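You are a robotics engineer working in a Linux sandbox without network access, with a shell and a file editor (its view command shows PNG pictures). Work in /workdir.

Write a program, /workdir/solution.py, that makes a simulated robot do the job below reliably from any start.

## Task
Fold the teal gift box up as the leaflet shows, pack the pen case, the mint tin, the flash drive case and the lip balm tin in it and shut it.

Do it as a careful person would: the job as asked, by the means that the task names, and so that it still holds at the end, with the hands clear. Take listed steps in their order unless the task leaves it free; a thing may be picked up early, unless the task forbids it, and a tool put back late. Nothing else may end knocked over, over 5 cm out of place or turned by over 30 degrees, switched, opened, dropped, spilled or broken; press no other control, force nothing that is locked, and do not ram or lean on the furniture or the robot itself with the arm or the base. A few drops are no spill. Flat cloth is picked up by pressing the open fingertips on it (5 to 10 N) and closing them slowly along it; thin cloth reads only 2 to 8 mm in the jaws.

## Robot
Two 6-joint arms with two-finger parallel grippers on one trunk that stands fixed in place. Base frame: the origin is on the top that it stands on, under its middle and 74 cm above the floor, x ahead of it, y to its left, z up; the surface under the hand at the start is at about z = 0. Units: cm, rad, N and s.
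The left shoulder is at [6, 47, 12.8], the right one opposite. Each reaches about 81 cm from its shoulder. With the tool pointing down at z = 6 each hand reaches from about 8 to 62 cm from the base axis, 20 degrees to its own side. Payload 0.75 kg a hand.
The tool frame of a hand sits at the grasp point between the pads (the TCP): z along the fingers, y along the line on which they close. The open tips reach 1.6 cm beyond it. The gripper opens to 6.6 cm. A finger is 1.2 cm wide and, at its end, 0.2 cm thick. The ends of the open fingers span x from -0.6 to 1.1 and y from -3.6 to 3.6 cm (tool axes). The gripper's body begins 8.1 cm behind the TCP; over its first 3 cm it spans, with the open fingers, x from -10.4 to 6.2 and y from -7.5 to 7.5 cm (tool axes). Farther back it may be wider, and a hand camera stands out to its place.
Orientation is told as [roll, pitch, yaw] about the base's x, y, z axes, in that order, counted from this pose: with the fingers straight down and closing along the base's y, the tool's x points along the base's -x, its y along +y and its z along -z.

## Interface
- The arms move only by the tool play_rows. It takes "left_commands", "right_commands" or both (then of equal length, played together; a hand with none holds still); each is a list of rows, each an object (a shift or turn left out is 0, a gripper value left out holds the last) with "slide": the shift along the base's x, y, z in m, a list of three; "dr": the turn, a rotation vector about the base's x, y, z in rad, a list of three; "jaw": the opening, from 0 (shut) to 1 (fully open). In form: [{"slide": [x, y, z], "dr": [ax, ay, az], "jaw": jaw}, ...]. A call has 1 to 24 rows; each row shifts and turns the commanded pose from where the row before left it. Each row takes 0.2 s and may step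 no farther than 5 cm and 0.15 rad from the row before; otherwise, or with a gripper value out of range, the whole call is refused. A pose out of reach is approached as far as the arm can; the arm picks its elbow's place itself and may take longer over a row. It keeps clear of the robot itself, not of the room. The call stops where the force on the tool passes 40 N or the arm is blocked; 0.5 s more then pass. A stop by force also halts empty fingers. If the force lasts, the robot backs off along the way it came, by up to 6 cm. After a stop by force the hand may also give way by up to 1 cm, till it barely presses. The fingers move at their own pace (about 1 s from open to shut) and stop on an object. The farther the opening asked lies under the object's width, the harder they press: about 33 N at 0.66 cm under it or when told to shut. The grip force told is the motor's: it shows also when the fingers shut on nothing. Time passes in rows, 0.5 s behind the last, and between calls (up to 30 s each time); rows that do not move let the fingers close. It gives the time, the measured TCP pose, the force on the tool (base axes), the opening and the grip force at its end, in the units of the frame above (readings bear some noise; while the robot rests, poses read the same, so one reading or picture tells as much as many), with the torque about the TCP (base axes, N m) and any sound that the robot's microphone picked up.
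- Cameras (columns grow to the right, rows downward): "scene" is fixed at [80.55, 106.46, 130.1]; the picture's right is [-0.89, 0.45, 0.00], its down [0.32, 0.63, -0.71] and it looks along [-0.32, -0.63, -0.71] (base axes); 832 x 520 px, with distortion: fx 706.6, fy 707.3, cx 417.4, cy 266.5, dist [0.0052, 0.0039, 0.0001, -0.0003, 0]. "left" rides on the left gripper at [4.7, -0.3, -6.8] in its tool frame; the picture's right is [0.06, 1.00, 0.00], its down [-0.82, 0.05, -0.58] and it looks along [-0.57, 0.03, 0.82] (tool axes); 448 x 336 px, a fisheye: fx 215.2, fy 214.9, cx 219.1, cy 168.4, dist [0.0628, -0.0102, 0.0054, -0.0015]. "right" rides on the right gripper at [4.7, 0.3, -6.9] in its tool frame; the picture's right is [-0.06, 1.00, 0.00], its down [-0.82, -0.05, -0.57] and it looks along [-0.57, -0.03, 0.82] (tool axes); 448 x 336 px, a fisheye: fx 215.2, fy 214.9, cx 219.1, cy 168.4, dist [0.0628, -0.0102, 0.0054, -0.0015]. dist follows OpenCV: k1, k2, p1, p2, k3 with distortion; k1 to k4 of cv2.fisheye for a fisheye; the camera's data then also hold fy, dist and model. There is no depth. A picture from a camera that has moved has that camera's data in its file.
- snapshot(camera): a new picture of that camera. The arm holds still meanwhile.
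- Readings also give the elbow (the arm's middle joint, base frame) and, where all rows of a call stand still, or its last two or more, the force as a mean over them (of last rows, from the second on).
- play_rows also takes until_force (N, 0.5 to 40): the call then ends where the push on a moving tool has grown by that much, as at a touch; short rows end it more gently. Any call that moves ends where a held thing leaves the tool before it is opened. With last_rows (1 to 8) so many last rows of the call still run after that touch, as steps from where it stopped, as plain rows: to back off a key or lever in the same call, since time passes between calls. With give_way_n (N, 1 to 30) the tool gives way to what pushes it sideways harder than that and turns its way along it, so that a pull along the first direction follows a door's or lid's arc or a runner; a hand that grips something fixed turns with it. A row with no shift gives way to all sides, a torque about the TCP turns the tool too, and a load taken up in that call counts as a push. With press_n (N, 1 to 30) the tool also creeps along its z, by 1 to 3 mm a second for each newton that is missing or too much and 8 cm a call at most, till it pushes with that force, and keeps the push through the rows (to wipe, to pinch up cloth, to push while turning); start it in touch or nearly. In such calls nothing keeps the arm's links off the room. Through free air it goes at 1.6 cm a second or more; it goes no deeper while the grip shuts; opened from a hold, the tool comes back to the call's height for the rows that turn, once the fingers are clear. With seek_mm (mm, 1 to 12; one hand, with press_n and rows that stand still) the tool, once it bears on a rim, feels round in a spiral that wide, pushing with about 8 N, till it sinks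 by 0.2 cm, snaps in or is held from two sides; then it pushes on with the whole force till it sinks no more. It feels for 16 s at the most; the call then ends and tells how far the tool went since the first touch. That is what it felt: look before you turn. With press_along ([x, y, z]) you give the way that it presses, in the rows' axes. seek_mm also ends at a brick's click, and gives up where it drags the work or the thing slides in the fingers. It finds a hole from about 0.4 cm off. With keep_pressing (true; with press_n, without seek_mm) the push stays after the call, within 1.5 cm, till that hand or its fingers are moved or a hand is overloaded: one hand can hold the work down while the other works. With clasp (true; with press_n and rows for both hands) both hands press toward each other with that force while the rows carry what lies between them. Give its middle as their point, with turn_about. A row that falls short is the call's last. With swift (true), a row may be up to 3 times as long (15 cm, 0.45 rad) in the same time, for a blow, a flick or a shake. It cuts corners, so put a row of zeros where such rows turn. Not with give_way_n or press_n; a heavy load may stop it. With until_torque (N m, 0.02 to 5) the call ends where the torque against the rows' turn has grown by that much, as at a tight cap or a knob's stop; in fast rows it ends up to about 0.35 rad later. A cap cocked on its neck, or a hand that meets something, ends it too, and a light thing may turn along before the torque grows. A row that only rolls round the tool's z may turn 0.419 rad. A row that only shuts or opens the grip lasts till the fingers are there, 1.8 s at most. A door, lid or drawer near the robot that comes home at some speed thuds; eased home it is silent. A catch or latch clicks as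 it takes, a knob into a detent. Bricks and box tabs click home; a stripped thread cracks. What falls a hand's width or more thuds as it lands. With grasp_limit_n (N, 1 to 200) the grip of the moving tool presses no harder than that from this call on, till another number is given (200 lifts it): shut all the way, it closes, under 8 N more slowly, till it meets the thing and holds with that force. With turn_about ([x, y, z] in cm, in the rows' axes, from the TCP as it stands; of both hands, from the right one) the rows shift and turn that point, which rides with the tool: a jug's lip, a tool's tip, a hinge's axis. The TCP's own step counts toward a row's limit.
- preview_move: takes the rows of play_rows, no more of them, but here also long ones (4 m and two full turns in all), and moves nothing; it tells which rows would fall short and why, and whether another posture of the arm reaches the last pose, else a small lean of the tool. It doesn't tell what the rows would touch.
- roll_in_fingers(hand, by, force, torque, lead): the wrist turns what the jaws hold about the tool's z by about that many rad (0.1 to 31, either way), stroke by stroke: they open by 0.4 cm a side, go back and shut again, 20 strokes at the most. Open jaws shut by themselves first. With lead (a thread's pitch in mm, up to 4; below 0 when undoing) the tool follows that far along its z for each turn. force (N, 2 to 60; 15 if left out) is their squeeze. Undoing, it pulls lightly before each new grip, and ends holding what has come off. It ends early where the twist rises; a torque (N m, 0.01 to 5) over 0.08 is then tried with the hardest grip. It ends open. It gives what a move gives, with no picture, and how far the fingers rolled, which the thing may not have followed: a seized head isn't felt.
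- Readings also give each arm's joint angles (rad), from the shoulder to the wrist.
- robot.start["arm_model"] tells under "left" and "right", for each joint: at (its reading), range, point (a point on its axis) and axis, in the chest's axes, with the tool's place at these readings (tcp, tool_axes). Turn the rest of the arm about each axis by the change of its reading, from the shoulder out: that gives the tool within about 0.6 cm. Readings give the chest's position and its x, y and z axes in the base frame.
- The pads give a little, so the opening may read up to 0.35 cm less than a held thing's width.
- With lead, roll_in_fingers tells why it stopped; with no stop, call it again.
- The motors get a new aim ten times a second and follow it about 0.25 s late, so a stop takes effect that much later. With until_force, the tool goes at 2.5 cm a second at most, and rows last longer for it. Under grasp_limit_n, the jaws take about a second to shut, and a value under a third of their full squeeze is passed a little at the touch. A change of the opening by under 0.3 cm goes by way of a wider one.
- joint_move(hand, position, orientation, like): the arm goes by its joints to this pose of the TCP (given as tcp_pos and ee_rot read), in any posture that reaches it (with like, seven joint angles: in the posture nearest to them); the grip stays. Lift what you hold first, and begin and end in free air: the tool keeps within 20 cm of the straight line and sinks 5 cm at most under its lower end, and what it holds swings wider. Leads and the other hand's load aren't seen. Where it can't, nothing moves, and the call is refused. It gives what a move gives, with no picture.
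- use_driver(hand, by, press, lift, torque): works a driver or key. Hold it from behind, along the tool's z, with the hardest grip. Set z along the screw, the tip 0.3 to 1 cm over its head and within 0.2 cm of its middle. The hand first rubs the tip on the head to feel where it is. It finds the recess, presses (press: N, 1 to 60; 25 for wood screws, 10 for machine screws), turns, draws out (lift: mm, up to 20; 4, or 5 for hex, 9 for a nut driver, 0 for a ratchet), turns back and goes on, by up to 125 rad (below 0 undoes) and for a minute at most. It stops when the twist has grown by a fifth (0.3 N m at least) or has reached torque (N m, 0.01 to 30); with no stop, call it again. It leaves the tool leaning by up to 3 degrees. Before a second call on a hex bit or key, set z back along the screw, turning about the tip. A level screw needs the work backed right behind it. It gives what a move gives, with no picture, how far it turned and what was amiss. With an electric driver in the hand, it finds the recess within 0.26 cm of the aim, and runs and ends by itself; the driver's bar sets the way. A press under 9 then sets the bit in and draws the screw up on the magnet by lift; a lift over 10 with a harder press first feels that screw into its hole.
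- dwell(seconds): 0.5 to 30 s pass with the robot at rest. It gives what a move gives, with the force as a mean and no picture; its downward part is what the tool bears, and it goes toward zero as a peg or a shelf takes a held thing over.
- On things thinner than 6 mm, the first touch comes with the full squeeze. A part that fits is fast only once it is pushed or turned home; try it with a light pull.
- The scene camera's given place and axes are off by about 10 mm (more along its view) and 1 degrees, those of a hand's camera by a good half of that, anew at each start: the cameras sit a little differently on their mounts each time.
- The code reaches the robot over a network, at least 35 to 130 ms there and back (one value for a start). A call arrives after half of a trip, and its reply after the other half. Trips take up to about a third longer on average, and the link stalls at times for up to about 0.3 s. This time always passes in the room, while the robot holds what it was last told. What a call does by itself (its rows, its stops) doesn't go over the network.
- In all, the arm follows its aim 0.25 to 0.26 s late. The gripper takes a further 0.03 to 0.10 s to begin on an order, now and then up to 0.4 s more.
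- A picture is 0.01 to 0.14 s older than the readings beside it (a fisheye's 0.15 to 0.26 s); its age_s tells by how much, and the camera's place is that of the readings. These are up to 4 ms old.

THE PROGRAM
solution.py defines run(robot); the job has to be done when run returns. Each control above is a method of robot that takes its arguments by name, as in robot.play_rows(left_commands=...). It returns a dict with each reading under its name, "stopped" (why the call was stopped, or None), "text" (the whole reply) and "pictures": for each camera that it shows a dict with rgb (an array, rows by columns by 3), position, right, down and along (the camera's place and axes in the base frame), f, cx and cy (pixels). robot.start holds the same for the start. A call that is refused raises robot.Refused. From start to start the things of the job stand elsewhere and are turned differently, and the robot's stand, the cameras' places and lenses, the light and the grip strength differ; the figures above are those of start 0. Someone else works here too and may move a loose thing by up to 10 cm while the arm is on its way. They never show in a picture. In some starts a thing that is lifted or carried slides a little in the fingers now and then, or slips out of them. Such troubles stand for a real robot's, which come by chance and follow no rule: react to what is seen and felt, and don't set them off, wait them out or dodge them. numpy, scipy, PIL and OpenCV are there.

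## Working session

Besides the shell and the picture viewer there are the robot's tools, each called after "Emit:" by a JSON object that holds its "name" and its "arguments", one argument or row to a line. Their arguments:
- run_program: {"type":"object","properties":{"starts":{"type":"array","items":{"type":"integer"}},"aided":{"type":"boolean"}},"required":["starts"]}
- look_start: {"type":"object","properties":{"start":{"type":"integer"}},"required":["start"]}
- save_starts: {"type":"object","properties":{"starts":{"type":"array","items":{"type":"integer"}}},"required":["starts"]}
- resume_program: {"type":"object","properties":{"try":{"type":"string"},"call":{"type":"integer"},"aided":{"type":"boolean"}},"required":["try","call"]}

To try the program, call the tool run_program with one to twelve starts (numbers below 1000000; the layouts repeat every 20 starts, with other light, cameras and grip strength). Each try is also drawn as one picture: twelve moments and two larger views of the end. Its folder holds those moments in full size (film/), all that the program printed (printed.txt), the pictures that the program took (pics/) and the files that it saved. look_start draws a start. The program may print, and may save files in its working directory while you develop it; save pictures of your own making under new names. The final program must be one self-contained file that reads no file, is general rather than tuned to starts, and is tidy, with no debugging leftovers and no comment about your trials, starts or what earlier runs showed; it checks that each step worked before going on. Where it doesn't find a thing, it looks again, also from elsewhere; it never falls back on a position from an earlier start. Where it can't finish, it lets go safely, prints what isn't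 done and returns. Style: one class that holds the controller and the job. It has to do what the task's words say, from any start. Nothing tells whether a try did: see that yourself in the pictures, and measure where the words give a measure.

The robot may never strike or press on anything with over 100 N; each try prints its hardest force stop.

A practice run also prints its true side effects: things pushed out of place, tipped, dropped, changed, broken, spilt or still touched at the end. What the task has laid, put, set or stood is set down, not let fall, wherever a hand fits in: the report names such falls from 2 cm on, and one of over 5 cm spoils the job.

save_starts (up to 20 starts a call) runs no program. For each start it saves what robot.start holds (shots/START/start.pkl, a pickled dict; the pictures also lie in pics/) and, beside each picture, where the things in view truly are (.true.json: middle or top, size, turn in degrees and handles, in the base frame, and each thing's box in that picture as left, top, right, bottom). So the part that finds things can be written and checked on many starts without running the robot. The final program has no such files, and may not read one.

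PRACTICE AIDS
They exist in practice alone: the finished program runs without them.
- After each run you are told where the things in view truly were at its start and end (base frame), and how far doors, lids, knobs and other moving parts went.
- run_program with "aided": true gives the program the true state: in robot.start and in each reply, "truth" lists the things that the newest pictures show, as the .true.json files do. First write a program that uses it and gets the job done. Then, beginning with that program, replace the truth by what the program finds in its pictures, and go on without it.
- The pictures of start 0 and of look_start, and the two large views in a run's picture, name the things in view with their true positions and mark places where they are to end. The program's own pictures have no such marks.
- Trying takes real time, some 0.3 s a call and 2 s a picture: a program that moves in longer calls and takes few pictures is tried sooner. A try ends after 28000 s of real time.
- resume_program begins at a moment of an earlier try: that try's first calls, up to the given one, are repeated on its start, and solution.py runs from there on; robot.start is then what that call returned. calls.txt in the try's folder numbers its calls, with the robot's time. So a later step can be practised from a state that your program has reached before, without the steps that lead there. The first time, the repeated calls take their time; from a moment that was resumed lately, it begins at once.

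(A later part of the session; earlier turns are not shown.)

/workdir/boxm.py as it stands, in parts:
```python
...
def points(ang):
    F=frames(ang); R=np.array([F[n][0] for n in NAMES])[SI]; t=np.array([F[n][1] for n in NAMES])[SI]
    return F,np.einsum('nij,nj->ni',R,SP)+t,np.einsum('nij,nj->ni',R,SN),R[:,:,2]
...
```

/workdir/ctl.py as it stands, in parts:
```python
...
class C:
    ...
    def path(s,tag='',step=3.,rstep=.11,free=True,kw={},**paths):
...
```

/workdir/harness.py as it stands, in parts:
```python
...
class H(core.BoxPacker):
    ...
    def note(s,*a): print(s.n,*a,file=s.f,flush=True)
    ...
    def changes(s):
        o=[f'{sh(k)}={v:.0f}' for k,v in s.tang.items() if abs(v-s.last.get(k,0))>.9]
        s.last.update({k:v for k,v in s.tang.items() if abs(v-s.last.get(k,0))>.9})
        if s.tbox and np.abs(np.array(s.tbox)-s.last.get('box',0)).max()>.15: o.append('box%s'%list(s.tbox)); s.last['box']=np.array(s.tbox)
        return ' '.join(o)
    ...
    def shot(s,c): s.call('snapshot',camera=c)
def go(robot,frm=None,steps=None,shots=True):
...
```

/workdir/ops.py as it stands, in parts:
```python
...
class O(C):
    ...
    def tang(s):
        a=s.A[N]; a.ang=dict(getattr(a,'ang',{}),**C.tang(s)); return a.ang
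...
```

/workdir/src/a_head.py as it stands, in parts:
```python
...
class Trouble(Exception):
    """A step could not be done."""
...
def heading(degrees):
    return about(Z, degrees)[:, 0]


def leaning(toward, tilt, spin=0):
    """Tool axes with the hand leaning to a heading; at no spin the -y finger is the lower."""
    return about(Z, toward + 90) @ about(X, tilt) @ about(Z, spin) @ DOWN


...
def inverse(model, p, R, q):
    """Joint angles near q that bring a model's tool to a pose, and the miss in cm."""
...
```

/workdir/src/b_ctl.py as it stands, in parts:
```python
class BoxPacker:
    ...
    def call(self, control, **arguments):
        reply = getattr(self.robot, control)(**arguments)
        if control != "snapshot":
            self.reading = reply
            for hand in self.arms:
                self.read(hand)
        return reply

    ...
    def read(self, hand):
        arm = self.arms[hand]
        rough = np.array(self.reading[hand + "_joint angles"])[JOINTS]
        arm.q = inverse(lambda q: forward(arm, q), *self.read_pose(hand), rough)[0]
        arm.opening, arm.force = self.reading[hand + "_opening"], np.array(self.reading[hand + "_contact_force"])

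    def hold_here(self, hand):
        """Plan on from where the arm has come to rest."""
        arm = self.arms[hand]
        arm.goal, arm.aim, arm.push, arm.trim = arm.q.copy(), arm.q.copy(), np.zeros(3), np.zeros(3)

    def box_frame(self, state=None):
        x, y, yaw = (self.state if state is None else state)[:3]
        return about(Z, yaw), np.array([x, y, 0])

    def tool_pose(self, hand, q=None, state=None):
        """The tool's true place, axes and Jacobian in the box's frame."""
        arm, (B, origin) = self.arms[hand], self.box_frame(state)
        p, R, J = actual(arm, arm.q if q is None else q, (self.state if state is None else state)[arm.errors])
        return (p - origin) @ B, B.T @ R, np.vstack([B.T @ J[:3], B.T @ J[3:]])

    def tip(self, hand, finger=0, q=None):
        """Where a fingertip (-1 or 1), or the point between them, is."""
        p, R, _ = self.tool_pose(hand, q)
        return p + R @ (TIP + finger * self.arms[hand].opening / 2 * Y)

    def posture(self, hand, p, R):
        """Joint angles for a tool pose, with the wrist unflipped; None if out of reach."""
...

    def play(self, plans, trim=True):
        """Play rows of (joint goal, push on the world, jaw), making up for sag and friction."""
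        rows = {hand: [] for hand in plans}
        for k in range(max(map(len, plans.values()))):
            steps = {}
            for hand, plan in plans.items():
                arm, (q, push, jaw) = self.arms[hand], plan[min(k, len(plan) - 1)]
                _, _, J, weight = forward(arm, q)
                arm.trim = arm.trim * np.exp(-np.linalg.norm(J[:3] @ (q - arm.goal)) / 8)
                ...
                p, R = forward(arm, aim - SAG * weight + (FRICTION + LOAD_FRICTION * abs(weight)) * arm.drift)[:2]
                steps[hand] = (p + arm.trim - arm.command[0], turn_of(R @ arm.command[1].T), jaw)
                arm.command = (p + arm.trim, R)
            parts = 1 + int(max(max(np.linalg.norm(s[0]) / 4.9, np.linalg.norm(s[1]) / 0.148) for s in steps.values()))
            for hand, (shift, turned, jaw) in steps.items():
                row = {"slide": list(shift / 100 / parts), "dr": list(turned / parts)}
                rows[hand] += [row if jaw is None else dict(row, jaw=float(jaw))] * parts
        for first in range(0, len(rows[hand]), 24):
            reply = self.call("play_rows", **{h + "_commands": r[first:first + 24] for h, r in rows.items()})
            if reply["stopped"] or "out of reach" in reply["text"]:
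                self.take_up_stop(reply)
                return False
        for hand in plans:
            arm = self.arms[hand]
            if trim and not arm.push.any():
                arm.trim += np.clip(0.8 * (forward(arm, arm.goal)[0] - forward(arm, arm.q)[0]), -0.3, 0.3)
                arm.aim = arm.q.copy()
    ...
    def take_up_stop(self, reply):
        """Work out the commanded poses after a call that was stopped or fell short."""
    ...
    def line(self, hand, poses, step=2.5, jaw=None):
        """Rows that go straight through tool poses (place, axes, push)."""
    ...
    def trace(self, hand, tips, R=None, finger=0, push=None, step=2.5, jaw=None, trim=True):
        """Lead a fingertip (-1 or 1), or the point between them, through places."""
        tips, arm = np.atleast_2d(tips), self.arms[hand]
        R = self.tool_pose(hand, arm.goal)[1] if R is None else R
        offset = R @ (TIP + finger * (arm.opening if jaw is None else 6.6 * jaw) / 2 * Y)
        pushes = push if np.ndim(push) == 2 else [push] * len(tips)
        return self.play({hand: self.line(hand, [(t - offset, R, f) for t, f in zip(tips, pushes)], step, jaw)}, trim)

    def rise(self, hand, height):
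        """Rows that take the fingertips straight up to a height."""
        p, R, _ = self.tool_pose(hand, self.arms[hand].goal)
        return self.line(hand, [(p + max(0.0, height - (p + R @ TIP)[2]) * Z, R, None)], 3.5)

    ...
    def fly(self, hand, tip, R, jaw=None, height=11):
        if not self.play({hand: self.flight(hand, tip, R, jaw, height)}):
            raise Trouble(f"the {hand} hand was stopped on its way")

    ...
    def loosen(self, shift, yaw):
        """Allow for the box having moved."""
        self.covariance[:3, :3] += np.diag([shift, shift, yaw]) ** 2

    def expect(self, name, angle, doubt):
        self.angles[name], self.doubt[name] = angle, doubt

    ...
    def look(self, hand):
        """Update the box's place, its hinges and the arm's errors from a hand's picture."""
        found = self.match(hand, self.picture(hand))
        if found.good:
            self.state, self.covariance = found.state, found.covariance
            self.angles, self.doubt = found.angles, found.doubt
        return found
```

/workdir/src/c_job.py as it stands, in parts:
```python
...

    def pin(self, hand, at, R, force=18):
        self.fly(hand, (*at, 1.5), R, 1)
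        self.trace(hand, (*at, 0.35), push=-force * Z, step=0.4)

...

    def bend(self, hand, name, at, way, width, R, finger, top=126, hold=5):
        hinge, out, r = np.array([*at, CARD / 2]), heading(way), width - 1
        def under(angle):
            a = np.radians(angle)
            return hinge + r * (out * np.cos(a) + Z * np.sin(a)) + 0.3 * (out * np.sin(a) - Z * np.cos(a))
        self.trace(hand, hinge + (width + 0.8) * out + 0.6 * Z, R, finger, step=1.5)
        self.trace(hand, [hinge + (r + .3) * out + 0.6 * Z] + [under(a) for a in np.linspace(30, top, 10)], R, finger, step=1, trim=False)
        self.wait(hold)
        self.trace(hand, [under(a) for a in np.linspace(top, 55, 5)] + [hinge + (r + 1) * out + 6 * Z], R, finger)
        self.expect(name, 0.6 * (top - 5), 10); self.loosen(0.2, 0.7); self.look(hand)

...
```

```bash
cd /workdir && python - <<'E'
import re
s=open('src/b_ctl.py').read()
s=s.replace('''    def play(self, plans, trim=True):''','''    def play(self, plans, trim=True, **options):''')
s=s.replace('''            reply = self.call("play_rows", **{h + "_commands": r[first:first + 24] for h, r in rows.items()})''','''            part = {hand + "_commands": r[first:first + 24] for hand, r in rows.items()}
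            reply = self.call("play_rows", **part, **options)''')
s=s.replace('''    def rise(self, hand, height):''','''    def grip(self, hand, jaw, force):
        """Move the jaws, with a limit to their squeeze."""
        reply = self.call("play_rows", **{hand + "_commands": [{"jaw": float(jaw)}]}, grasp_limit_n=force)
        if reply["stopped"]:
            self.take_up_stop(reply)

    def touch(self, hand, at, R, finger, height):
        """Set a fingertip down gently on a surface of known height; what is felt corrects the arm."""
        arm = self.arms[hand]
        self.trace(hand, [(*at, height + 0.9), (*at, height + 0.3)], R, finger, step=0.6, trim=False)
        for z in np.arange(height + 0.1, height - 1, -0.18):
            before = self.tip(hand, finger)[2]
            self.trace(hand, (*at, z), R, finger, trim=False)
            if before - self.tip(hand, finger)[2] < 0.07 and arm.force[2] > 4 or arm.force[2] > 22:
                break
        else:
            raise Trouble(f"the {hand} hand felt no surface")
        felt, state = self.tip(hand, finger)[2], self.state
        slope = np.zeros(len(state))
        for k in range(len(state))[arm.errors]:
            self.state = state + 1e-5 * np.eye(len(state))[k]
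            slope[k] = (self.tip(hand, finger)[2] - felt) / 1e-5
        self.covariance[arm.errors.start + 8, arm.errors.start + 8] += 0.08 ** 2
        gain = self.covariance @ slope / (slope @ self.covariance @ slope + 0.03 ** 2)
        self.state = state + gain * (height - felt)
        self.covariance -= np.outer(gain, slope @ self.covariance)
        self.note('touch', hand, round(felt - height, 2), arm.force)
        self.hold_here(hand)

    def rise(self, hand, height):''')
open('src/b_ctl.py','w').write(s)
s=open('src/c_job.py').read()
a=s.index('    def pin('); b=s.index('    def bend(')
s=s[:a]+'''    def pin(self, hand, at, R, force=16):
        self.fly(hand, (*at, 1.5), R, 1)
        self.touch(hand, at, R, 0, CARD + 0.5 * abs(R[2, 0]))
        self.play({hand: [(self.arms[hand].goal, -k * force * Z, None) for k in (0.5, 1)]})

    def lift(self, hand, name, at, way, width, R, finger, top=56, force=6):
        hinge, out = np.array([*at, 0.0]), heading(way)
        low = CARD * np.sqrt(1 - R[2, 2] ** 2)
        self.fly(hand, hinge + (width + 1) * out + 2.5 * Z - finger * 3.3 * R[:, 1], R, 1)
        self.loosen(0.15, 0.5); self.look(hand)
        self.touch(hand, (hinge + (width + 0.55) * out)[:2], R, finger, low)
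        self.trace(hand, hinge + (width - 0.1) * out + low * Z, R, finger, -2 * Z, 0.25)
        self.note('edge', self.tip(hand, finger) - hinge - width * out, self.arms[hand].force)
        self.grip(hand, 0, force)
        self.note('push', self.tip(hand, finger) - hinge - width * out, self.arms[hand].force, self.arms[hand].opening, self.reading[hand + '_finger_force'])
        arc = [out * np.cos(a) + Z * np.sin(a) for a in np.radians(np.arange(8, top + 1, 8))]
        p = self.tool_pose(hand, self.arms[hand].goal)[0]
        self.play({hand: self.line(hand, [(p + width * (e - out), R, None) for e in arc])}, False)
        self.note('arc', self.tip(hand, finger) - hinge - width * arc[-1], self.arms[hand].force, self.arms[hand].opening, self.changes())
        self.grip(hand, 1, 200)
        self.trace(hand, [hinge + (width + 1.2) * arc[-1], hinge + (width + 1.5) * out + 3.5 * Z], R, finger, step=1)
        self.expect(name, 25, 15); self.loosen(0.2, 0.7); self.look(hand)

'''+s[b:]
open('src/c_job.py','w').write(s)
E
cat > solution.py <<'E'
import sys; sys.path.insert(0,'/workdir')
import harness
def run(robot): harness.go(robot,('015_start6','side_near'),['side_near','side_far'])
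E
```

```text
(no output)
```

Emit:
{"name": "resume_program", "arguments": {
  "try": "015_start6",
  "call": 15,
  "aided": true
}}

```text
start 6: the program ran to its end; ended at 107 s after 53 calls; force stops 0; side effects: gift box is still touched; picture: runs/016_start6/film.png
truly, at the start (base frame, cm): teal gift box middle [20.0, -17.0, 0.2], turned 90.0 degrees; pen case middle [23.3, 23.2, 1.4], turned -73.0 degrees; teal gift box inside top [19.8, -17.0, 0.3], turned 90.0 degrees; mint tin middle [14.9, 25.2, 1.3], turned -73.0 degrees; flash drive case middle [17.4, 16.9, 1.4], turned -73.0 degrees; lip balm tin middle [8.8, 18.8, 1.4], turned -73.0 degrees; teal gift box right front ear middle [29.7, -5.0, 0.2], turned to -0.0 degrees (shut 90.0, open 0.0); teal gift box inner wall middle [34.8, -17.0, 0.2], turned to 0.0 degrees (shut 90.0, open 0.0); teal gift box wall top middle [32.2, -17.0, 0.2], turned to -0.0 degrees (shut 90.0, open 0.0); teal gift box front wall middle [29.5, -17.0, 0.2], turned to -0.0 degrees (shut 90.0, open 0.0); teal gift box right side middle [20.0, -5.0, 0.2], turned to 0.0 degrees (shut 90.0, open 0.0); gift tray middle [15.7, 20.9, 0.6], turned -73.0 degrees; teal gift box right back ear middle [10.5, -5.0, 0.2], turned to 0.0 degrees (shut 90.0, open 0.0); teal gift box left front ear middle [29.7, -29.0, 0.2], turned to -0.0 degrees (shut 90.0, open 0.0); teal gift box back wall middle [10.4, -17.0, 0.2], turned to -0.0 degrees (shut 90.0, open 0.0); teal gift box left side middle [20.0, -29.0, 0.2], turned to 0.0 degrees (shut 90.0, open 0.0)
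truly, at the end (base frame, cm): teal gift box middle [19.8, -16.7, 0.2], turned 90.0 degrees; pen case middle [23.3, 23.2, 1.4], turned -73.0 degrees; teal gift box inside top [19.6, -16.7, 0.3], turned 90.0 degrees; mint tin middle [14.9, 25.2, 1.3], turned -73.0 degrees; flash drive case middle [17.4, 16.9, 1.4], turned -73.0 degrees; lip balm tin middle [8.8, 18.8, 1.4], turned -73.0 degrees; teal gift box left side middle [19.8, -28.7, 0.2], turned to 0.0 degrees (shut 90.0, open 0.0); teal gift box right side middle [19.8, -4.7, 0.2], turned to 0.7 degrees (shut 90.0, open 0.0); teal gift box front wall middle [29.3, -16.7, 0.2], turned to 0.0 degrees (shut 90.0, open 0.0); teal gift box back wall middle [10.3, -16.7, 0.2], turned to 0.0 degrees (shut 90.0, open 0.0); teal gift box left front ear middle [29.6, -28.7, 0.2], turned to 0.0 degrees (shut 90.0, open 0.0); teal gift box left back ear middle [10.4, -28.7, 0.2], turned to 0.1 degrees (shut 90.0, open 0.0); teal gift box right front ear middle [29.5, -4.7, 0.2], turned to 0.0 degrees (shut 90.0, open 0.0); teal gift box wall top middle [32.0, -16.7, 0.2], turned to -0.0 degrees (shut 90.0, open 0.0); teal gift box right back ear middle [10.3, -4.7, 0.2], turned to 0.0 degrees (shut 90.0, open 0.0); teal gift box inner wall middle [34.7, -16.7, 0.2], turned to -0.0 degrees (shut 90.0, open 0.0)
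truly, parts that move: teal gift box right front ear turns from 90 (shut) to 0 (open) degrees: -0 at the start, -0 to -0 on the way, 0 at the end; teal gift box inner wall turns from 90 (shut) to 0 (open) degrees: 0 at the start, 0 to 0 on the way, -0 at the end; teal gift box wall top turns from 90 (shut) to 0 (open) degrees: -0 at the start, -0 to -0 on the way, -0 at the end; teal gift box front wall turns from 90 (shut) to 0 (open) degrees: -0 at the start, -0 to -0 on the way, 0 at the end; teal gift box right side turns from 90 (shut) to 0 (open) degrees: 0 at the start, 0 to 0.7 on the way, 0.7 at the end; teal gift box right back ear turns from 90 (shut) to 0 (open) degrees: 0 at the start, 0 to 0 on the way, 0 at the end; teal gift box left front ear turns from 90 (shut) to 0 (open) degrees: -0 at the start, -0 to -0 on the way, 0 at the end; teal gift box back wall turns from 90 (shut) to 0 (open) degrees: -0 at the start, -0 to -0 on the way, 0 at the end
```

```bash
cd /workdir && cat > L <<'E'
#!/bin/bash
# show the log of the n newest runs
cd /workdir; for d in $(ls -d runs/* | tail -${1:-1}); do echo "## $d"; cut -c1-${W:-210} $d/log.txt; grep -A30 Traceback $d/printed.txt | tail -8; done
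E
chmod +x L; ./L
```

```text
## runs/016_start6
15 ===== side_near 18.8
20 touch l e[-0.1 -0.1  0.4] F[-2  4  5] box[20.0, -17.2, 0.2, 90.0, 0]
20 touch left 0.18 [-1.7  3.9  5.4]
21 side_near l e[ 0.  0. -0.] F[  4 -14  18] 
24 look r  101/113 d [-0.    0.14  0.04] 
27 touch r e[-0.   0.1  0.2] F[ 1  0 16] 
27 touch right 0.1 [ 1.1 -0.4 16.2]
28 lift r e[-0.  -0.6 -0. ] F[ -8 -15  16] 
28 edge [-0.03 -0.48  0.06] [ -8.2 -15.4  15.8]
29 push [-0.07  0.13  0.07] [ -3.6 -10.6   6.2] 5.68 3.7
30 side_near  box[19.9, -17.0, 0.2, 90.0, 0]
30 arc [-0.03  1.42  0.27] [-4.1 -4.6 -1.8] 3.55 
34 look r  105/114 d [ 0.06 -0.13  0.06] s-=1~3(0)
37 wait 
40 look r  93/129 d [ 0.01  0.08 -0.02] s-=73~10(0)
40 ===== side_far 61.3
41 side_far  box[19.8, -16.6, 0.2, 90.0, 0]
45 touch r e[0.1 0.1 0.1] F[ 0 -1 13] 
45 touch right 0.04 [ 0.  -1.1 13.4]
46 side_far r e[ 0. -0.  0.] F[ 2  5 18] 
49 look l  140/169 d [ 0.16 -0.48  0.11] s-=73~10(0)
52 touch left 0.12 [-0.6  4.2  9.4]
53 edge [0.11 0.16 0.16] [-2.  10.4  5.5]
54 push [ 0.12 -0.11  0.14] [-1.4 13.4  8.1] 5.38 3.8
55 arc [ 0.09 -1.52  0.71] [-1.5  7.  -1. ] 3.45 
59 look l  129/172 d [0.01 0.08 0.02] s+=1~2(1) s-=73~10(0)
62 wait 
65 look l BAD 72/131 d [ 0.08 -0.06  0.02] s+=73~10(1) s-=73~10(0)
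65 ===== end 106.9
```

```bash
cd /workdir && cat > solution.py <<'E'
import sys; sys.path.insert(0,'/workdir')
import harness, numpy as np
from core import *
def exp(s):
    N,F=s.near,s.far
    s.pin(F,(1,4),leaning(90,20,-90),20)
    hinge,out,width,finger,hand=np.array([3,-9.65,0]),-Y,4.7,-1,N
    first=True
    for tilt,lim in ((12,12),(25,12),(35,12),(45,12),(25,20),(3,12)):
        R=leaning(-90,tilt); low=.25*np.sin(np.radians(tilt)); A=s.arms[hand]
        s.note('---',tilt,lim)
        s.fly(hand,hinge+(width+1)*out+2*Z-finger*3.3*R[:,1],R,1,11 if first else 3); first=False
        s.loosen(.15,.5); s.look(hand)
        s.touch(hand,(hinge+(width+.3)*out)[:2],R,finger,low)
        e=lambda:(s.tip(hand,finger)-hinge-width*out,A.force,A.opening,s.reading[hand+'_finger_force'],s.tang.get('side-'),s.tbox)
        s.note('down',*e())
        s.grip(hand,0,lim); s.note('push',*e())
        s.shot(hand)
        p=s.tool_pose(hand,A.goal)[0]
        for dz in (.3,.6):
            s.play({hand:s.line(hand,[(p+dz*Z,R,None)])},False); s.note('up',*e())
        s.grip(hand,1,200)
harness.H.exp=exp
def run(robot): harness.go(robot,('015_start6','side_near'),['exp'],False)
E
```

```text
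(no output)
```

Emit:
{"name": "resume_program", "arguments": {
  "try": "015_start6",
  "call": 15,
  "aided": true
}}

```text
start 6: the program ran to its end; ended at 123 s after 75 calls; force stops 1, the hardest at 44 N; side effects: none; picture: runs/017_start6/film.png
truly, at the start (base frame, cm): teal gift box middle [20.0, -17.0, 0.2], turned 90.0 degrees; pen case middle [23.3, 23.2, 1.4], turned -73.0 degrees; teal gift box inside top [19.8, -17.0, 0.3], turned 90.0 degrees; mint tin middle [14.9, 25.2, 1.3], turned -73.0 degrees; flash drive case middle [17.4, 16.9, 1.4], turned -73.0 degrees; lip balm tin middle [8.8, 18.8, 1.4], turned -73.0 degrees; teal gift box right front ear middle [29.7, -5.0, 0.2], turned to -0.0 degrees (shut 90.0, open 0.0); teal gift box inner wall middle [34.8, -17.0, 0.2], turned to 0.0 degrees (shut 90.0, open 0.0); teal gift box wall top middle [32.2, -17.0, 0.2], turned to -0.0 degrees (shut 90.0, open 0.0); teal gift box front wall middle [29.5, -17.0, 0.2], turned to -0.0 degrees (shut 90.0, open 0.0); teal gift box right side middle [20.0, -5.0, 0.2], turned to 0.0 degrees (shut 90.0, open 0.0); gift tray middle [15.7, 20.9, 0.6], turned -73.0 degrees; teal gift box right back ear middle [10.5, -5.0, 0.2], turned to 0.0 degrees (shut 90.0, open 0.0); teal gift box left front ear middle [29.7, -29.0, 0.2], turned to -0.0 degrees (shut 90.0, open 0.0); teal gift box back wall middle [10.4, -17.0, 0.2], turned to -0.0 degrees (shut 90.0, open 0.0); teal gift box left side middle [20.0, -29.0, 0.2], turned to 0.0 degrees (shut 90.0, open 0.0)
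truly, at the end (base frame, cm): teal gift box middle [19.8, -13.8, 0.2], turned 92.0 degrees; pen case middle [23.3, 23.2, 1.4], turned -73.0 degrees; teal gift box inside top [19.6, -13.8, 0.3], turned 92.0 degrees; mint tin middle [14.9, 25.2, 1.3], turned -73.0 degrees; flash drive case middle [17.4, 16.9, 1.4], turned -73.0 degrees; lip balm tin middle [8.8, 18.8, 1.4], turned -73.0 degrees; teal gift box left side middle [20.1, -25.8, 0.4], turned to 6.7 degrees (shut 90.0, open 0.0); teal gift box left front ear middle [29.9, -25.5, 0.4], turned to 0.1 degrees (shut 90.0, open 0.0); teal gift box front wall middle [29.3, -13.5, 0.2], turned to 0.0 degrees (shut 90.0, open 0.0); teal gift box right side middle [19.5, -1.8, 0.2], turned to 0.5 degrees (shut 90.0, open 0.0); teal gift box wall top middle [32.0, -13.5, 0.2], turned to -0.0 degrees (shut 90.0, open 0.0); teal gift box back wall middle [10.3, -14.1, 0.2], turned to -0.0 degrees (shut 90.0, open 0.0); teal gift box right front ear middle [29.2, -1.5, 0.2], turned to 0.1 degrees (shut 90.0, open 0.0); teal gift box left back ear middle [10.7, -26.0, 0.4], turned to 0.3 degrees (shut 90.0, open 0.0); teal gift box inner wall middle [34.7, -13.4, 0.2], turned to -0.0 degrees (shut 90.0, open 0.0); teal gift box right back ear middle [10.0, -2.1, 0.2], turned to 0.0 degrees (shut 90.0, open 0.0)
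truly, parts that move: teal gift box right front ear turns from 90 (shut) to 0 (open) degrees: -0 at the start, -0 to 0.1 on the way, 0.1 at the end; teal gift box inner wall turns from 90 (shut) to 0 (open) degrees: 0 at the start, 0 to 0 on the way, -0 at the end; teal gift box wall top turns from 90 (shut) to 0 (open) degrees: -0 at the start, -0 to -0 on the way, -0 at the end; teal gift box front wall turns from 90 (shut) to 0 (open) degrees: -0 at the start, -0 to -0 on the way, 0 at the end; teal gift box right side turns from 90 (shut) to 0 (open) degrees: 0 at the start, 0 to 0.5 on the way, 0.5 at the end; teal gift box right back ear turns from 90 (shut) to 0 (open) degrees: 0 at the start, 0 to 0 on the way, 0 at the end; teal gift box left front ear turns from 90 (shut) to 0 (open) degrees: -0 at the start, -0 to 0.1 on the way, 0.1 at the end; teal gift box back wall turns from 90 (shut) to 0 (open) degrees: -0 at the start, -0 to 0.1 on the way, -0 at the end
```

```bash
cd /workdir && ./L
```

```text
## runs/017_start6
15 ===== exp 18.8
18 touch left 0.2 [ 0.7 -2.   4.4]
19 exp l e[-0.   0.1 -0. ] F[ 1 -4 18] 
19 --- 12 12
22 look r  95/104 d [-0.01 -0.06  0.09] 
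24 touch r e[-0.1  0.2  0.1] F[ 1 -1 14] 
24 touch right 0.17 [ 1.3 -0.6 13.9]
24 down [-0.03 -0.13  0.06] [ 1.3 -0.6 13.9] 6.59 0.2 0.0 (19.9, -16.9, 0.2, 90.0, 0)
25 push [0.04 0.34 0.04] [ -2.3 -21.   19.9] 3.44 10.1 -0.0 (19.9, -16.7, 0.2, 90.0, 0)
27 go r e[-0.1 -1.2 -0.6] F[  0 -19  -6] s-=2 box[19.9, -16.5, 0.2, 90.0, 0]
27 up [-0.14  0.43  0.22] [  0.1 -18.9  -6. ] 2.98 9.1 2.5 (19.9, -16.5, 0.2, 90.0, 0)
28 go r e[-0.1 -1.3 -0.6] F[  0 -18  -6] s-=6 box[19.9, -16.5, 0.2, 89.0, 0]
28 up [-0.15  0.52  0.5 ] [  0.1 -18.4  -5.5] 2.66 10.0 5.6 (19.9, -16.5, 0.2, 89.0, 0)
29 --- 25 12
30 exp  s-=0
32 look r  129/148 d [ 0.15 -0.42  0.04] 
35 touch right 0.04 [ 0.  -2.9  9.3]
35 down [ 0.02 -0.23  0.11] [ 0.  -2.9  9.3] 6.59 0.0 0.5 (19.9, -16.5, 0.2, 89.0, 0)
36 push [0.02 0.2  0.11] [  2.5 -21.    1.3] 3.36 10.6 0.2 (19.9, -16.3, 0.2, 89.0, 0)
38 go r e[-0.1 -1.1 -0.5] F[  0 -21  -5] s-=8 box[19.9, -16.3, 0.2, 89.0, 0]
38 up [-0.07  0.3   0.7 ] [  0.  -20.7  -5.1] 2.97 9.9 7.7 (19.9, -16.3, 0.2, 89.0, 0)
39 go r e[-0.1 -1.1 -0.7] F[ -1 -22  -6] s-=10
39 up [-0.11  0.32  0.85] [ -1.1 -22.   -6.3] 2.97 11.0 9.7 (19.8, -16.3, 0.2, 89.0, 0)
40 --- 35 12
41 exp  s-=-0
43 look r  145/164 d [ 0.16 -0.12  0.04] 
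47 touch r e[-0.  -0.1  0.3] F[ -4 -11  22] 
47 touch right 0.01 [ -3.7 -11.2  22. ]
47 down [-0.03 -0.38  0.14] [ -3.7 -11.2  22. ] 6.56 0.1 0.0 (19.8, -16.3, 0.2, 89.0, 0)
48 push [-0.11  0.16  0.31] [  0.7 -22.5   1.5] 2.62 9.6 1.1 (19.9, -16.2, 0.2, 89.0, 0)
50 go r e[-0.2 -1.  -0.7] F[ -5 -22  -5] s-=8
50 up [-0.21  0.27  0.97] [ -5.4 -22.4  -5. ] 2.41 9.4 8.3 (19.9, -16.2, 0.2, 89.0, 0)
51 go r e[-0.1 -1.1 -0.5] F[ -4 -22  -2] s-=16 box[19.9, -16.1, 0.2, 89.0, 0]
51 up [-0.14  0.44  1.6 ] [ -3.7 -22.1  -2. ] 1.86 9.0 16.1 (19.9, -16.1, 0.2, 89.0, 0)
52 --- 45 12
53 exp  s-=0
55 look r  153/177 d [-0.03 -0.06 -0.  ] 
59 touch r e[-0.1  0.1  0.2] F[-8 -6 20] 
59 touch right 0.0 [-7.9 -6.2 20.2]
59 down [-0.11 -0.19  0.18] [-7.9 -6.2 20.2] 6.46 0.0 0.5 (19.9, -16.2, 0.2, 89.0, 0)
60 push [-0.03  0.17  0.6 ] [ -2.7 -27.1   3.9] 2.56 9.5 5.9 (20.0, -16.1, 0.2, 89.0, 0)
62 go r e[ 0.  -1.  -0.7] F[ -1 -22  -3] s-=15
62 up [-0.08  0.34  1.32] [ -1.  -22.2  -3.1] 2.05 7.6 14.8 (20.0, -16.0, 0.2, 89.0, 0)
63 go r e[ 0.  -1.  -0.7] F[ -6 -29   0] s-=22 box[20.0, -15.9, 0.2, 89.0, 0]
63 up [-0.08  0.58  1.84] [ -6.2 -28.7  -0.4] 1.48 8.7 21.5 (20.0, -15.9, 0.2, 89.0, 0)
64 --- 25 20
65 exp  s-=6
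67 look r  98/137 d [-0.03 -0.38 -0.04] 
72 touch r e[0.  0.2 0.4] F[ 0 -7 21] 
72 touch right -0.04 [ 0.1 -7.3 20.8]
72 down [ 0.   -0.11  0.1 ] [ 0.1 -7.3 20.8] 6.52 0.0 5.6 (20.0, -16.0, 0.2, 89.0, 0)
73   TXT ['stopped in row 1 (right hand): the force on the tool passed its limit at 44 N (the readings are from after the stop); the commanded pose is now the measured one']
73 push [0.11 0.26 0.16] [-0.7 -3.   0.9] 2.45 1.5 6.0 (20.1, -15.9, 0.2, 89.0, 0)
75 go  s-=9
75 up [0.36 0.23 0.41] [ 4.5  2.7 -4.6] 2.91 1.1 8.7 (20.1, -15.9, 0.2, 89.0, 0)
76 up [0.22 0.22 0.67] [-0.7 -0.1 -6.7] 2.9 0.3 9.3 (20.1, -15.9, 0.2, 89.0, 0)
77 --- 3 12
78 exp  s-=7
80 look r  79/109 d [-0.07  0.01 -0.  ] 
85 touch r e[-0.   0.2  0.4] F[-2  0 19] 
85 touch right -0.03 [-1.6 -0.3 18.9]
85 down [-0.03 -0.07  0.01] [-1.6 -0.3 18.9] 6.62 0.2 7.0 (20.1, -15.9, 0.2, 89.0, 0)
86 push [ 0.01 -0.02  0.02] [-3.3 -9.3 25.8] 5.71 10.6 6.9 (20.2, -16.1, 0.2, 89.0, 0)
88 go  box[19.9, -14.3, 0.2, 91.0, 0]
88 up [-0.12  1.74  0.67] [-0.5 -0.4 -3.8] 3.53 0.3 6.7 (19.9, -14.3, 0.2, 91.0, 0)
89 go  box[19.8, -13.8, 0.2, 92.0, 0]
89 up [-0.07  2.54  0.91] [-0.4 -0.2 -5. ] 1.9 0.1 6.7 (19.8, -13.8, 0.2, 92.0, 0)
90 ===== end 123.0
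```

```bash
cd /workdir && cat > off.py <<'E'
import sys,pickle,glob,numpy as np
import harness
from core import *
class R_: start=None
def load(run,step):
    import os; os.chdir('/workdir/v'); d=harness.H(R_(),(run,step)); os.chdir('/workdir'); return d
E
python - <<'E'
from off import *
s=load('015_start6','ears_far')
print(s.arms['left'].limits, s.state[:3], np.degrees(s.state[3:9]))
for tip in [(11,13.5,8),(-11,13.5,8),(-11,13.5,2.4),(-7,6,2.4)]:
    R=leaning(90,20,180); p=np.array(tip)-R@TIP
    arm=s.arms['left']; B,origin=s.box_frame()
    wrist = B @ (p - 20 * R[:, 2]) + origin - arm.points[1]
    waist, x_axis = np.arctan2(wrist[1], wrist[0]), B @ R[:, 0]
    seed = np.array([waist, 0.3, 1.6, 0, 1.2, waist - np.arctan2(-x_axis[1], -x_axis[0])])
    print(tip,s.posture('left',p,R),inverse(lambda q: s.tool_pose('left', q), p, R, seed))
E
```

```text
[[-3.05  3.05]
 [-1.82  1.22]
 [ 0.03  3.11]
 [-3.05  3.05]
 [-1.83  2.2 ]
 [-3.05  3.05]] [ 20.07 -16.79   0.72] [-0.65 -0.41  0.36  4.02 -1.42 -2.25]
(11, 13.5, 8) [1.06 0.57 1.24 0.12 1.07 1.02] (array([1.06, 0.57, 1.24, 0.12, 1.07, 1.02]), np.float64(1.6596259754562235e-05))
(-11, 13.5, 8) None (array([-1.63, -2.11,  1.58, -0.04,  4.04, -1.57]), np.float64(0.0011377860090517331))
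(-11, 13.5, 2.4) None (array([-1.63, -2.27,  1.66, -0.04,  4.11, -1.57]), np.float64(8.962332008882868e-05))
(-7, 6, 2.4) [ 1.44  0.68  1.24 -0.01  0.92  1.45] (array([ 1.44,  0.68,  1.24, -0.01,  0.92,  1.45]), np.float64(0.0009982346626237007))
```

```bash
cd /workdir && python - <<'E'
s=open('src/b_ctl.py').read()
s=s.replace('''        waist, x_axis = np.arctan2(wrist[1], wrist[0]), B @ R[:, 0]
        seed = np.array([waist, 0.3, 1.6, 0, 1.2, waist - np.arctan2(-x_axis[1], -x_axis[0])])''','''        waist, x_axis = -np.arctan2(wrist[1], wrist[0]), B @ R[:, 0]
        seed = np.array([waist, 0.3, 1.6, 0, 1.2, waist + np.arctan2(-x_axis[1], -x_axis[0])])''')
open('src/b_ctl.py','w').write(s)
s=open('src/c_job.py').read()
a=s.index('    def lift('); b=s.index('    def bend(')
s=s[:a]+'''    def lift(self, hand, name, at, way, width, R, finger, top=48, force=9.5):
        hinge, out = np.array([*at, 0.0]), heading(way)
        low = 0.25 * np.sqrt(1 - R[2, 2] ** 2)
        self.fly(hand, hinge + (width + 1) * out + 2.5 * Z - finger * 3.3 * R[:, 1], R, 1)
        self.loosen(0.15, 0.5); self.look(hand)
        self.touch(hand, (hinge + (width + 0.3) * out)[:2], R, finger, low)
        self.grip(hand, 0, force)
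        self.note('push', self.tip(hand, finger) - hinge - width * out, self.arms[hand].force, self.arms[hand].opening, self.reading[hand + '_finger_force'])
        arc = [out * np.cos(a) + Z * np.sin(a) for a in np.radians(np.arange(8, top + 1, 8))]
        p = self.tool_pose(hand, self.arms[hand].goal)[0]
        self.play({hand: self.line(hand, [(p + width * (e - out), R, None) for e in arc])}, False)
        self.note('arc', self.tip(hand, finger) - hinge - width * arc[-1], self.arms[hand].force, self.arms[hand].opening, self.changes())
        self.grip(hand, 1, 200)
        self.trace(hand, [hinge + (width + 1.2) * arc[-1], hinge + (width + 1.5) * out + 3.5 * Z], R, finger, step=1)
        self.expect(name, 25, 15); self.loosen(0.2, 0.7); self.look(hand)

'''+s[b:]
s=s.replace('force=16):','force=20):')
open('src/c_job.py','w').write(s)
E
cat > solution.py <<'E'
import sys; sys.path.insert(0,'/workdir')
import harness
def run(robot): harness.go(robot,('015_start6','side_near'))
E
```

```text
(no output)
```

Emit:
{"name": "resume_program", "arguments": {
  "try": "015_start6",
  "call": 15,
  "aided": true
}}

```text
start 6: the program ran to its end; ended at 142 s after 67 calls; force stops 0; side effects: gift box is still touched; picture: runs/018_start6/film.png
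truly, at the start (base frame, cm): teal gift box middle [20.0, -17.0, 0.2], turned 90.0 degrees; pen case middle [23.3, 23.2, 1.4], turned -73.0 degrees; teal gift box inside top [19.8, -17.0, 0.3], turned 90.0 degrees; mint tin middle [14.9, 25.2, 1.3], turned -73.0 degrees; flash drive case middle [17.4, 16.9, 1.4], turned -73.0 degrees; lip balm tin middle [8.8, 18.8, 1.4], turned -73.0 degrees; teal gift box right front ear middle [29.7, -5.0, 0.2], turned to -0.0 degrees (shut 90.0, open 0.0); teal gift box inner wall middle [34.8, -17.0, 0.2], turned to 0.0 degrees (shut 90.0, open 0.0); teal gift box wall top middle [32.2, -17.0, 0.2], turned to -0.0 degrees (shut 90.0, open 0.0); teal gift box front wall middle [29.5, -17.0, 0.2], turned to -0.0 degrees (shut 90.0, open 0.0); teal gift box right side middle [20.0, -5.0, 0.2], turned to 0.0 degrees (shut 90.0, open 0.0); gift tray middle [15.7, 20.9, 0.6], turned -73.0 degrees; teal gift box right back ear middle [10.5, -5.0, 0.2], turned to 0.0 degrees (shut 90.0, open 0.0); teal gift box left front ear middle [29.7, -29.0, 0.2], turned to -0.0 degrees (shut 90.0, open 0.0); teal gift box back wall middle [10.4, -17.0, 0.2], turned to -0.0 degrees (shut 90.0, open 0.0); teal gift box left side middle [20.0, -29.0, 0.2], turned to 0.0 degrees (shut 90.0, open 0.0)
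truly, at the end (base frame, cm): teal gift box middle [19.7, -16.6, 0.2], turned 89.0 degrees; pen case middle [23.3, 23.2, 1.4], turned -73.0 degrees; teal gift box inside top [19.5, -16.6, 0.3], turned 89.0 degrees; mint tin middle [14.9, 25.2, 1.3], turned -73.0 degrees; flash drive case middle [17.4, 16.9, 1.4], turned -73.0 degrees; lip balm tin middle [8.8, 18.8, 1.4], turned -73.0 degrees; teal gift box left back ear middle [10.1, -27.0, 2.4], turned to 0.1 degrees (shut 90.0, open 0.0); teal gift box right side middle [19.8, -4.6, 0.2], turned to 0.1 degrees (shut 90.0, open 0.0); teal gift box front wall middle [29.2, -16.7, 0.2], turned to 0.1 degrees (shut 90.0, open 0.0); teal gift box back wall middle [10.2, -16.5, 0.2], turned to 0.0 degrees (shut 90.0, open 0.0); teal gift box left lid wing middle [0.7, -27.4, 0.2], turned to 0.0 degrees (shut 90.0, open 0.0); teal gift box left side middle [19.6, -27.1, 2.4], turned to 70.2 degrees (shut 90.0, open 0.0); teal gift box right back ear middle [10.4, -4.5, 0.2], turned to 0.1 degrees (shut 90.0, open 0.0); teal gift box right front ear middle [29.6, -4.7, 0.2], turned to 0.1 degrees (shut 90.0, open 0.0); teal gift box wall top middle [31.9, -16.8, 0.2], turned to -0.0 degrees (shut 90.0, open 0.0); teal gift box inner wall middle [34.5, -16.8, 0.2], turned to -0.0 degrees (shut 90.0, open 0.0)
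truly, parts that move: teal gift box right front ear turns from 90 (shut) to 0 (open) degrees: -0 at the start, -0 to 0.1 on the way, 0.1 at the end; teal gift box inner wall turns from 90 (shut) to 0 (open) degrees: 0 at the start, 0 to 0 on the way, -0 at the end; teal gift box wall top turns from 90 (shut) to 0 (open) degrees: -0 at the start, -0 to -0 on the way, -0 at the end; teal gift box front wall turns from 90 (shut) to 0 (open) degrees: -0 at the start, -0 to 0.1 on the way, 0.1 at the end; teal gift box right side turns from 90 (shut) to 0 (open) degrees: 0 at the start, 0 to 0.1 on the way, 0.1 at the end; teal gift box right back ear turns from 90 (shut) to 0 (open) degrees: 0 at the start, 0 to 0.1 on the way, 0.1 at the end; teal gift box left front ear turns from 90 (shut) to 0 (open) degrees: -0 at the start, -0 to -0 on the way, 0 at the end; teal gift box back wall turns from 90 (shut) to 0 (open) degrees: -0 at the start, -0 to 0.2 on the way, 0 at the end
```

```bash
cd /workdir && ./L
```

```text
## runs/018_start6
15 ===== side_near 18.8
18 touch left 0.16 [ 0.8 -1.8  5.7]
19 side_near l e[-0.   0.1 -0. ] F[  3 -10  19] 
22 look r  99/106 d [-0.01 -0.04  0.07] 
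24 touch r e[0.  0.1 0. ] F[ 0 -1 14] 
24 touch right 0.14 [ 0.5 -1.3 14.1]
25 push [ 0.06 -0.01  0.04] [  0.6 -17.9  23.9] 4.51 7.2
26 side_near  s-=9 box[19.9, -16.7, 0.2, 90.0, 0]
26 arc [0.04 1.35 0.29] [-0.3 -1.  -5.3] 3.17 
30 look r  104/113 d [ 0.14 -0.18  0.06] s-=11~2(9)
32 bend  s-=120 box[19.9, -16.6, 0.2, 89.0, 0]
33 wait s-=122 box[19.9, -16.6, 0.2, 90.0, 0]
34 bend  s-=70
36 look r  95/105 d [ 0.   -0.48  0.01] s-=73~10(70)
36 ===== side_far 57.8
37 side_far  box[19.8, -16.3, 0.2, 90.0, 0]
41 touch r e[0.1 0.  0.1] F[ 0 -1 13] 
41 touch right 0.01 [-0.5 -1.3 13.2]
42 side_far r e[ 0. -0. -0.] F[ 4  5 22] 
45 look l  151/164 d [ 0.18 -0.23  0.03] s-=71~10(70)
49 touch left 0.05 [ 0.3  3.4 11.7]
50 push [ 0.07 -0.17  0.12] [-1.4 19.3 14.2] 3.99 7.4
51 arc [-0.14 -2.01  1.21] [-1.2  1.5  1. ] 1.67 
55 look l  159/170 d [0.   0.09 0.01] s+=2~2(0) s-=62~6(70)
58 wait 
61 look l  91/141 d [ 0.02  0.01 -0.  ] s+=73~10(0) s-=61~6(70)
61 ===== ears_far 103.4
64 wait 
68 wait 
69 ===== ears_near 125.0
70 ears_near  box[19.7, -16.6, 0.2, 89.0, 0]
72 look r  107/114 d [0.05 0.31 0.05] s+=109~3(0) fe+=80~12(0) be+=80~12(0) s-=71~2(70)
77 touch left 0.05 [-0.1  0.6  4.1]
78 ears_near l e[ 0.  0. -0.] F[ 3 -9 19] 
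79   TXT ["right hand out of reach, approached as far as the arm can: row 9 (row 9: the arm would meet the robot's body; short by 1.0 cm and 0.0 rad)"]
79 TROUBLE the right hand was stopped on its way
```

```bash
cd /workdir && python - <<'E'
s=open('src/b_ctl.py').read()
s=s.replace('''    def grip(self, hand, jaw, force):''','''    def nudge(self, hand, shift, rows):
        """Shift the commanded pose slowly, with no allowance for friction."""
        arm, shift = self.arms[hand], self.box_frame()[0] @ shift
        arm.command = (arm.command[0] + shift, arm.command[1])
        reply = self.call("play_rows", **{hand + "_commands": [{"slide": list(shift / 100 / rows)}] * rows})
        if reply["stopped"]:
            self.take_up_stop(reply)

    def grip(self, hand, jaw, force):''')
open('src/b_ctl.py','w').write(s)
s=open('src/c_job.py').read()
s=s.replace('''        arc = [out * np.cos(a) + Z * np.sin(a) for a in np.radians(np.arange(8, top + 1, 8))]
        p = self.tool_pose(hand, self.arms[hand].goal)[0]
''','''        for _ in range(6):
            self.nudge(hand, 0.3 * Z, 5)
            self.note('ease', self.tip(hand, finger) - hinge - width * out, self.arms[hand].force, self.arms[hand].opening, self.changes())
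            if self.tip(hand, finger)[2] > low + 0.2:
                break
        arc = [out * np.cos(a) + Z * np.sin(a) for a in np.radians(np.arange(8, top + 1, 8))]
        p = self.tool_pose(hand, self.arms[hand].goal)[0] + self.tip(hand, finger)[2] * Z
''')
s=s.replace('top=48, force=9.5','top=40, force=11')
open('src/c_job.py','w').write(s)
E
cat > solution.py <<'E'
import sys; sys.path.insert(0,'/workdir')
import harness, numpy as np
from core import *
def exp(s):
    for hold in (15,30,30):
        s.bend(s.near, 'side-', (1, -9.65), -90, 4.7, leaning(-90, 25), -1, 128, hold)
harness.H.exp=exp
def run(robot): harness.go(robot,('015_start6','side_near'),['side_near','exp','side_far'],False)
E
```

```text
(no output)
```

Emit:
{"name": "resume_program", "arguments": {
  "try": "015_start6",
  "call": 15,
  "aided": true
}}

```text
start 6: the program ran to its end; ended at 192 s after 65 calls; force stops 1, the hardest at 46 N; side effects: gift box is still touched; gift box left side is still touched; picture: runs/019_start6/film.png
truly, at the start (base frame, cm): teal gift box middle [20.0, -17.0, 0.2], turned 90.0 degrees; pen case middle [23.3, 23.2, 1.4], turned -73.0 degrees; teal gift box inside top [19.8, -17.0, 0.3], turned 90.0 degrees; mint tin middle [14.9, 25.2, 1.3], turned -73.0 degrees; flash drive case middle [17.4, 16.9, 1.4], turned -73.0 degrees; lip balm tin middle [8.8, 18.8, 1.4], turned -73.0 degrees; teal gift box right front ear middle [29.7, -5.0, 0.2], turned to -0.0 degrees (shut 90.0, open 0.0); teal gift box inner wall middle [34.8, -17.0, 0.2], turned to 0.0 degrees (shut 90.0, open 0.0); teal gift box wall top middle [32.2, -17.0, 0.2], turned to -0.0 degrees (shut 90.0, open 0.0); teal gift box front wall middle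 [29.5, -17.0, 0.2], turned to -0.0 degrees (shut 90.0, open 0.0); teal gift box right side middle [20.0, -5.0, 0.2], turned to 0.0 degrees (shut 90.0, open 0.0); gift tray middle [15.7, 20.9, 0.6], turned -73.0 degrees; teal gift box right back ear middle [10.5, -5.0, 0.2], turned to 0.0 degrees (shut 90.0, open 0.0); teal gift box left front ear middle [29.7, -29.0, 0.2], turned to -0.0 degrees (shut 90.0, open 0.0); teal gift box back wall middle [10.4, -17.0, 0.2], turned to -0.0 degrees (shut 90.0, open 0.0); teal gift box left side middle [20.0, -29.0, 0.2], turned to 0.0 degrees (shut 90.0, open 0.0)
truly, at the end (base frame, cm): teal gift box middle [20.7, -9.7, 0.2], turned 87.0 degrees; pen case middle [23.3, 23.2, 1.4], turned -73.0 degrees; teal gift box inside top [20.5, -9.7, 0.3], turned 87.0 degrees; mint tin middle [14.9, 25.2, 1.3], turned -73.0 degrees; flash drive case middle [17.4, 16.9, 1.4], turned -73.0 degrees; lip balm tin middle [8.8, 18.8, 1.4], turned -73.0 degrees; teal gift box left side middle [20.0, -21.7, 0.2], turned to 0.2 degrees (shut 90.0, open 0.0); teal gift box right side middle [21.4, 2.3, 0.3], turned to 1.1 degrees (shut 90.0, open 0.0); teal gift box left back ear middle [10.6, -21.2, 0.2], turned to 0.1 degrees (shut 90.0, open 0.0); teal gift box left front ear middle [29.7, -22.3, 0.2], turned to 0.0 degrees (shut 90.0, open 0.0); teal gift box right back ear middle [11.9, 2.8, 0.3], turned to 0.2 degrees (shut 90.0, open 0.0); teal gift box back wall middle [11.2, -9.2, 0.2], turned to 0.1 degrees (shut 90.0, open 0.0); teal gift box front wall middle [30.2, -10.3, 0.2], turned to 0.4 degrees (shut 90.0, open 0.0); teal gift box right front ear middle [31.1, 1.7, 0.3], turned to 0.2 degrees (shut 90.0, open 0.0); teal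 gift box wall top middle [32.9, -10.4, 0.2], turned to -0.0 degrees (shut 90.0, open 0.0); teal gift box inner wall middle [35.5, -10.6, 0.2], turned to -0.0 degrees (shut 90.0, open 0.0)
truly, parts that move: teal gift box right front ear turns from 90 (shut) to 0 (open) degrees: -0 at the start, -0 to 0.2 on the way, 0.2 at the end; teal gift box inner wall turns from 90 (shut) to 0 (open) degrees: 0 at the start, 0 to 0 on the way, -0 at the end; teal gift box wall top turns from 90 (shut) to 0 (open) degrees: -0 at the start, -0 to -0 on the way, -0 at the end; teal gift box front wall turns from 90 (shut) to 0 (open) degrees: -0 at the start, -0 to 0.4 on the way, 0.4 at the end; teal gift box right side turns from 90 (shut) to 0 (open) degrees: 0 at the start, 0 to 1.1 on the way, 1.1 at the end; teal gift box right back ear turns from 90 (shut) to 0 (open) degrees: 0 at the start, 0 to 0.2 on the way, 0.2 at the end; teal gift box left front ear turns from 90 (shut) to 0 (open) degrees: -0 at the start, -0 to 0.1 on the way, 0 at the end; teal gift box back wall turns from 90 (shut) to 0 (open) degrees: -0 at the start, -0 to 1.3 on the way, 0.1 at the end
```

```bash
cd /workdir && ./L
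```

```text
## runs/019_start6
15 ===== side_near 18.8
19 touch left 0.16 [ 0.8 -2.6  8.7]
20 side_near l e[-0.  0. -0.] F[ 1 -3 17] 
23 look r  103/111 d [-0.08  0.07  0.08] 
26 touch r e[-0.1  0.1  0.3] F[-2 -4 19] 
26 touch right 0.17 [-1.8 -4.2 19.1]
27 push [-0.05  0.08  0.03] [ -2.5 -20.2  25.9] 4.47 7.6
28 ease [-0.06  0.08  0.03] [  1.  -15.5   9. ] 4.13 
29 ease [-0.2   0.29  0.03] [  5.3 -13.4  -2.1] 3.6 box[19.9, -16.8, 0.2, 90.0, 0]
30 ease [-0.32  0.3   0.05] [  4.  -15.4  -3.2] 3.19 box[19.9, -16.8, 0.2, 89.0, 0]
31 ease [-0.54  0.35  0.13] [  4.6 -16.   -5.5] 2.73 s-=1
32 ease [-0.69  0.45  0.41] [  3.5 -16.3  -6.7] 2.38 s-=4 box[19.7, -16.6, 0.2, 88.0, 0]
33 side_near  box[19.8, -16.6, 0.2, 89.0, 0]
33 arc [-0.34  2.33  0.86] [ 0.7 -0.6 -5.4] 1.12 
37 look r  96/115 d [ 0.49 -0.33  0.06] s-=10~3(5)
39   TXT ['stopped in row 10 (right hand): the force on the tool passed its limit at 46 N (the readings are from after the stop); the commanded pose is now the measured one']
39 bend  s-=12 box[20.2, -15.6, 0.2, 87.0, 0]
40 wait 
43 look r  89/119 d [-0.09 -0.45 -0.06] s-=73~10(12)
43 ===== exp 66.1
44 bend r e[ 0.  -0.   0.4] F[1 1 4] 
45 bend  box[20.2, -15.3, 0.2, 87.0, 0]
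46 wait 
49 look r  85/114 d [-0.03 -0.43 -0.01] s-=74~10(12)
51 bend  box[20.2, -15.0, 0.2, 88.0, 0]
52 wait 
55 look r  87/116 d [-0.03 -0.36 -0.01] s-=74~10(12)
57 bend  s-=39 box[20.5, -10.1, 0.2, 87.0, 1]
58 wait s+=1 s-=37 box[20.7, -9.7, 0.4, 87.0, 1]
59 bend  s-=19 box[20.7, -9.6, 0.2, 87.0, 0]
61 look r BAD 19/122 d [-0.11 -0.   -0.02] s-=74~10(19)
61 ===== side_far 166.3
62 side_far l e[-0.2 -0.5  1.7] F[ 2 -8  1] 
63 pin r e[-0.1  0.   0.4] F[0 1 3] 
65 touch  s-=14
66 touch  s-=9
67 touch r e[0.2 0.1 0.2] F[ 0 -3 14] back=1 s-=5 box[20.7, -9.6, 0.9, 87.0, 4]
68 touch r e[0.2 0.1 0.4] F[-2 -8 27] 
68 touch right -0.03 [-2.4 -7.6 27. ]
69 side_far r e[-0. -0.  0.] F[ 5  6 17] 
70 lift l e[-0.4 -0.4  1.8] F[ 1 -1  3] 
72 look l BAD 5/162 d [-0.38 -0.01 -0.06] s-=74~10(4)
73 touch l e[-0.1 -0.3  1.5] F[ 0 -2  3] 
74 touch l e[-0.1 -0.2  1.5] F[ 0 -1  3] 
75 touch l e[-0.2 -0.2  1.4] F[0 0 1] s-=3 box[20.7, -9.7, 0.6, 87.0, 3]
76 touch l e[-0.3 -0.2  1.4] F[0 2 2] box[20.7, -9.7, 0.5, 87.0, 2]
77 touch l e[-0.3 -0.2  1.3] F[1 1 2] back=0 s-=2
78 touch l e[-0.3 -0.2  1.4] F[-1 -2  2] box[20.7, -9.7, 0.4, 87.0, 1]
79 touch l e[-0.2 -0.2  1.4] F[ 0 -1  3] s-=1
80 touch l e[-0.2 -0.3  1.4] F[-1 -1  3] box[20.7, -9.7, 0.2, 87.0, 0]
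80 TROUBLE the left hand felt no surface
```

```bash
cd /workdir && cat > solution.py <<'E'
import sys; sys.path.insert(0,'/workdir')
import harness, numpy as np
from core import *
def exp(s):
    hinge,out,width,finger,hand=np.array([3,-9.65,0]),-Y,4.7,-1,s.near
    A=s.arms[hand]; R=leaning(-90,12)
    p = s.tool_pose(hand, A.goal)[0] + .4 * Z
    for a in np.radians(np.arange(4,49,4)):
        e=out * np.cos(a) + Z * np.sin(a)
        s.play({hand: s.line(hand, [(p + width * (e - out), R, None)])}, False)
        t=s.tip(hand,finger)-hinge; t[1]-=s.tbox[1]-s.state[1]; th=np.radians(s.tang['side-'])
        s.note('a',round(np.degrees(a)),'r %.2f h %.2f u %.2f'%(-t[1]*np.cos(th)+t[2]*np.sin(th),t[2]*np.cos(th)+t[1]*np.sin(th),t[0]),A.force,A.opening,s.reading[hand+'_finger_force'],s.tang['side-'], 'tilt %.1f'%np.degrees(np.arcsin(s.tool_pose(hand)[1][2,1])))
        if a>.3 and th<a/2: break
harness.H.exp=exp
def pre(s):
    N,F=s.near,s.far
    s.pin(F, (1, 4), leaning(90, 20, -90))
    s.nudge0=s.nudge
    def stop(*a):
        s.nudge0(*a)
        if s.tip(N,-1)[2]>.26: exp(s); raise Trouble('done')
    s.nudge=stop
    s.lift(N, 'side-', (3, -9.65), -90, 4.7, leaning(-90, 12), -1)
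harness.H.pre=pre
def run(robot): harness.go(robot,('015_start6','side_near'),['pre'],True)
E
```

```text
(no output)
```

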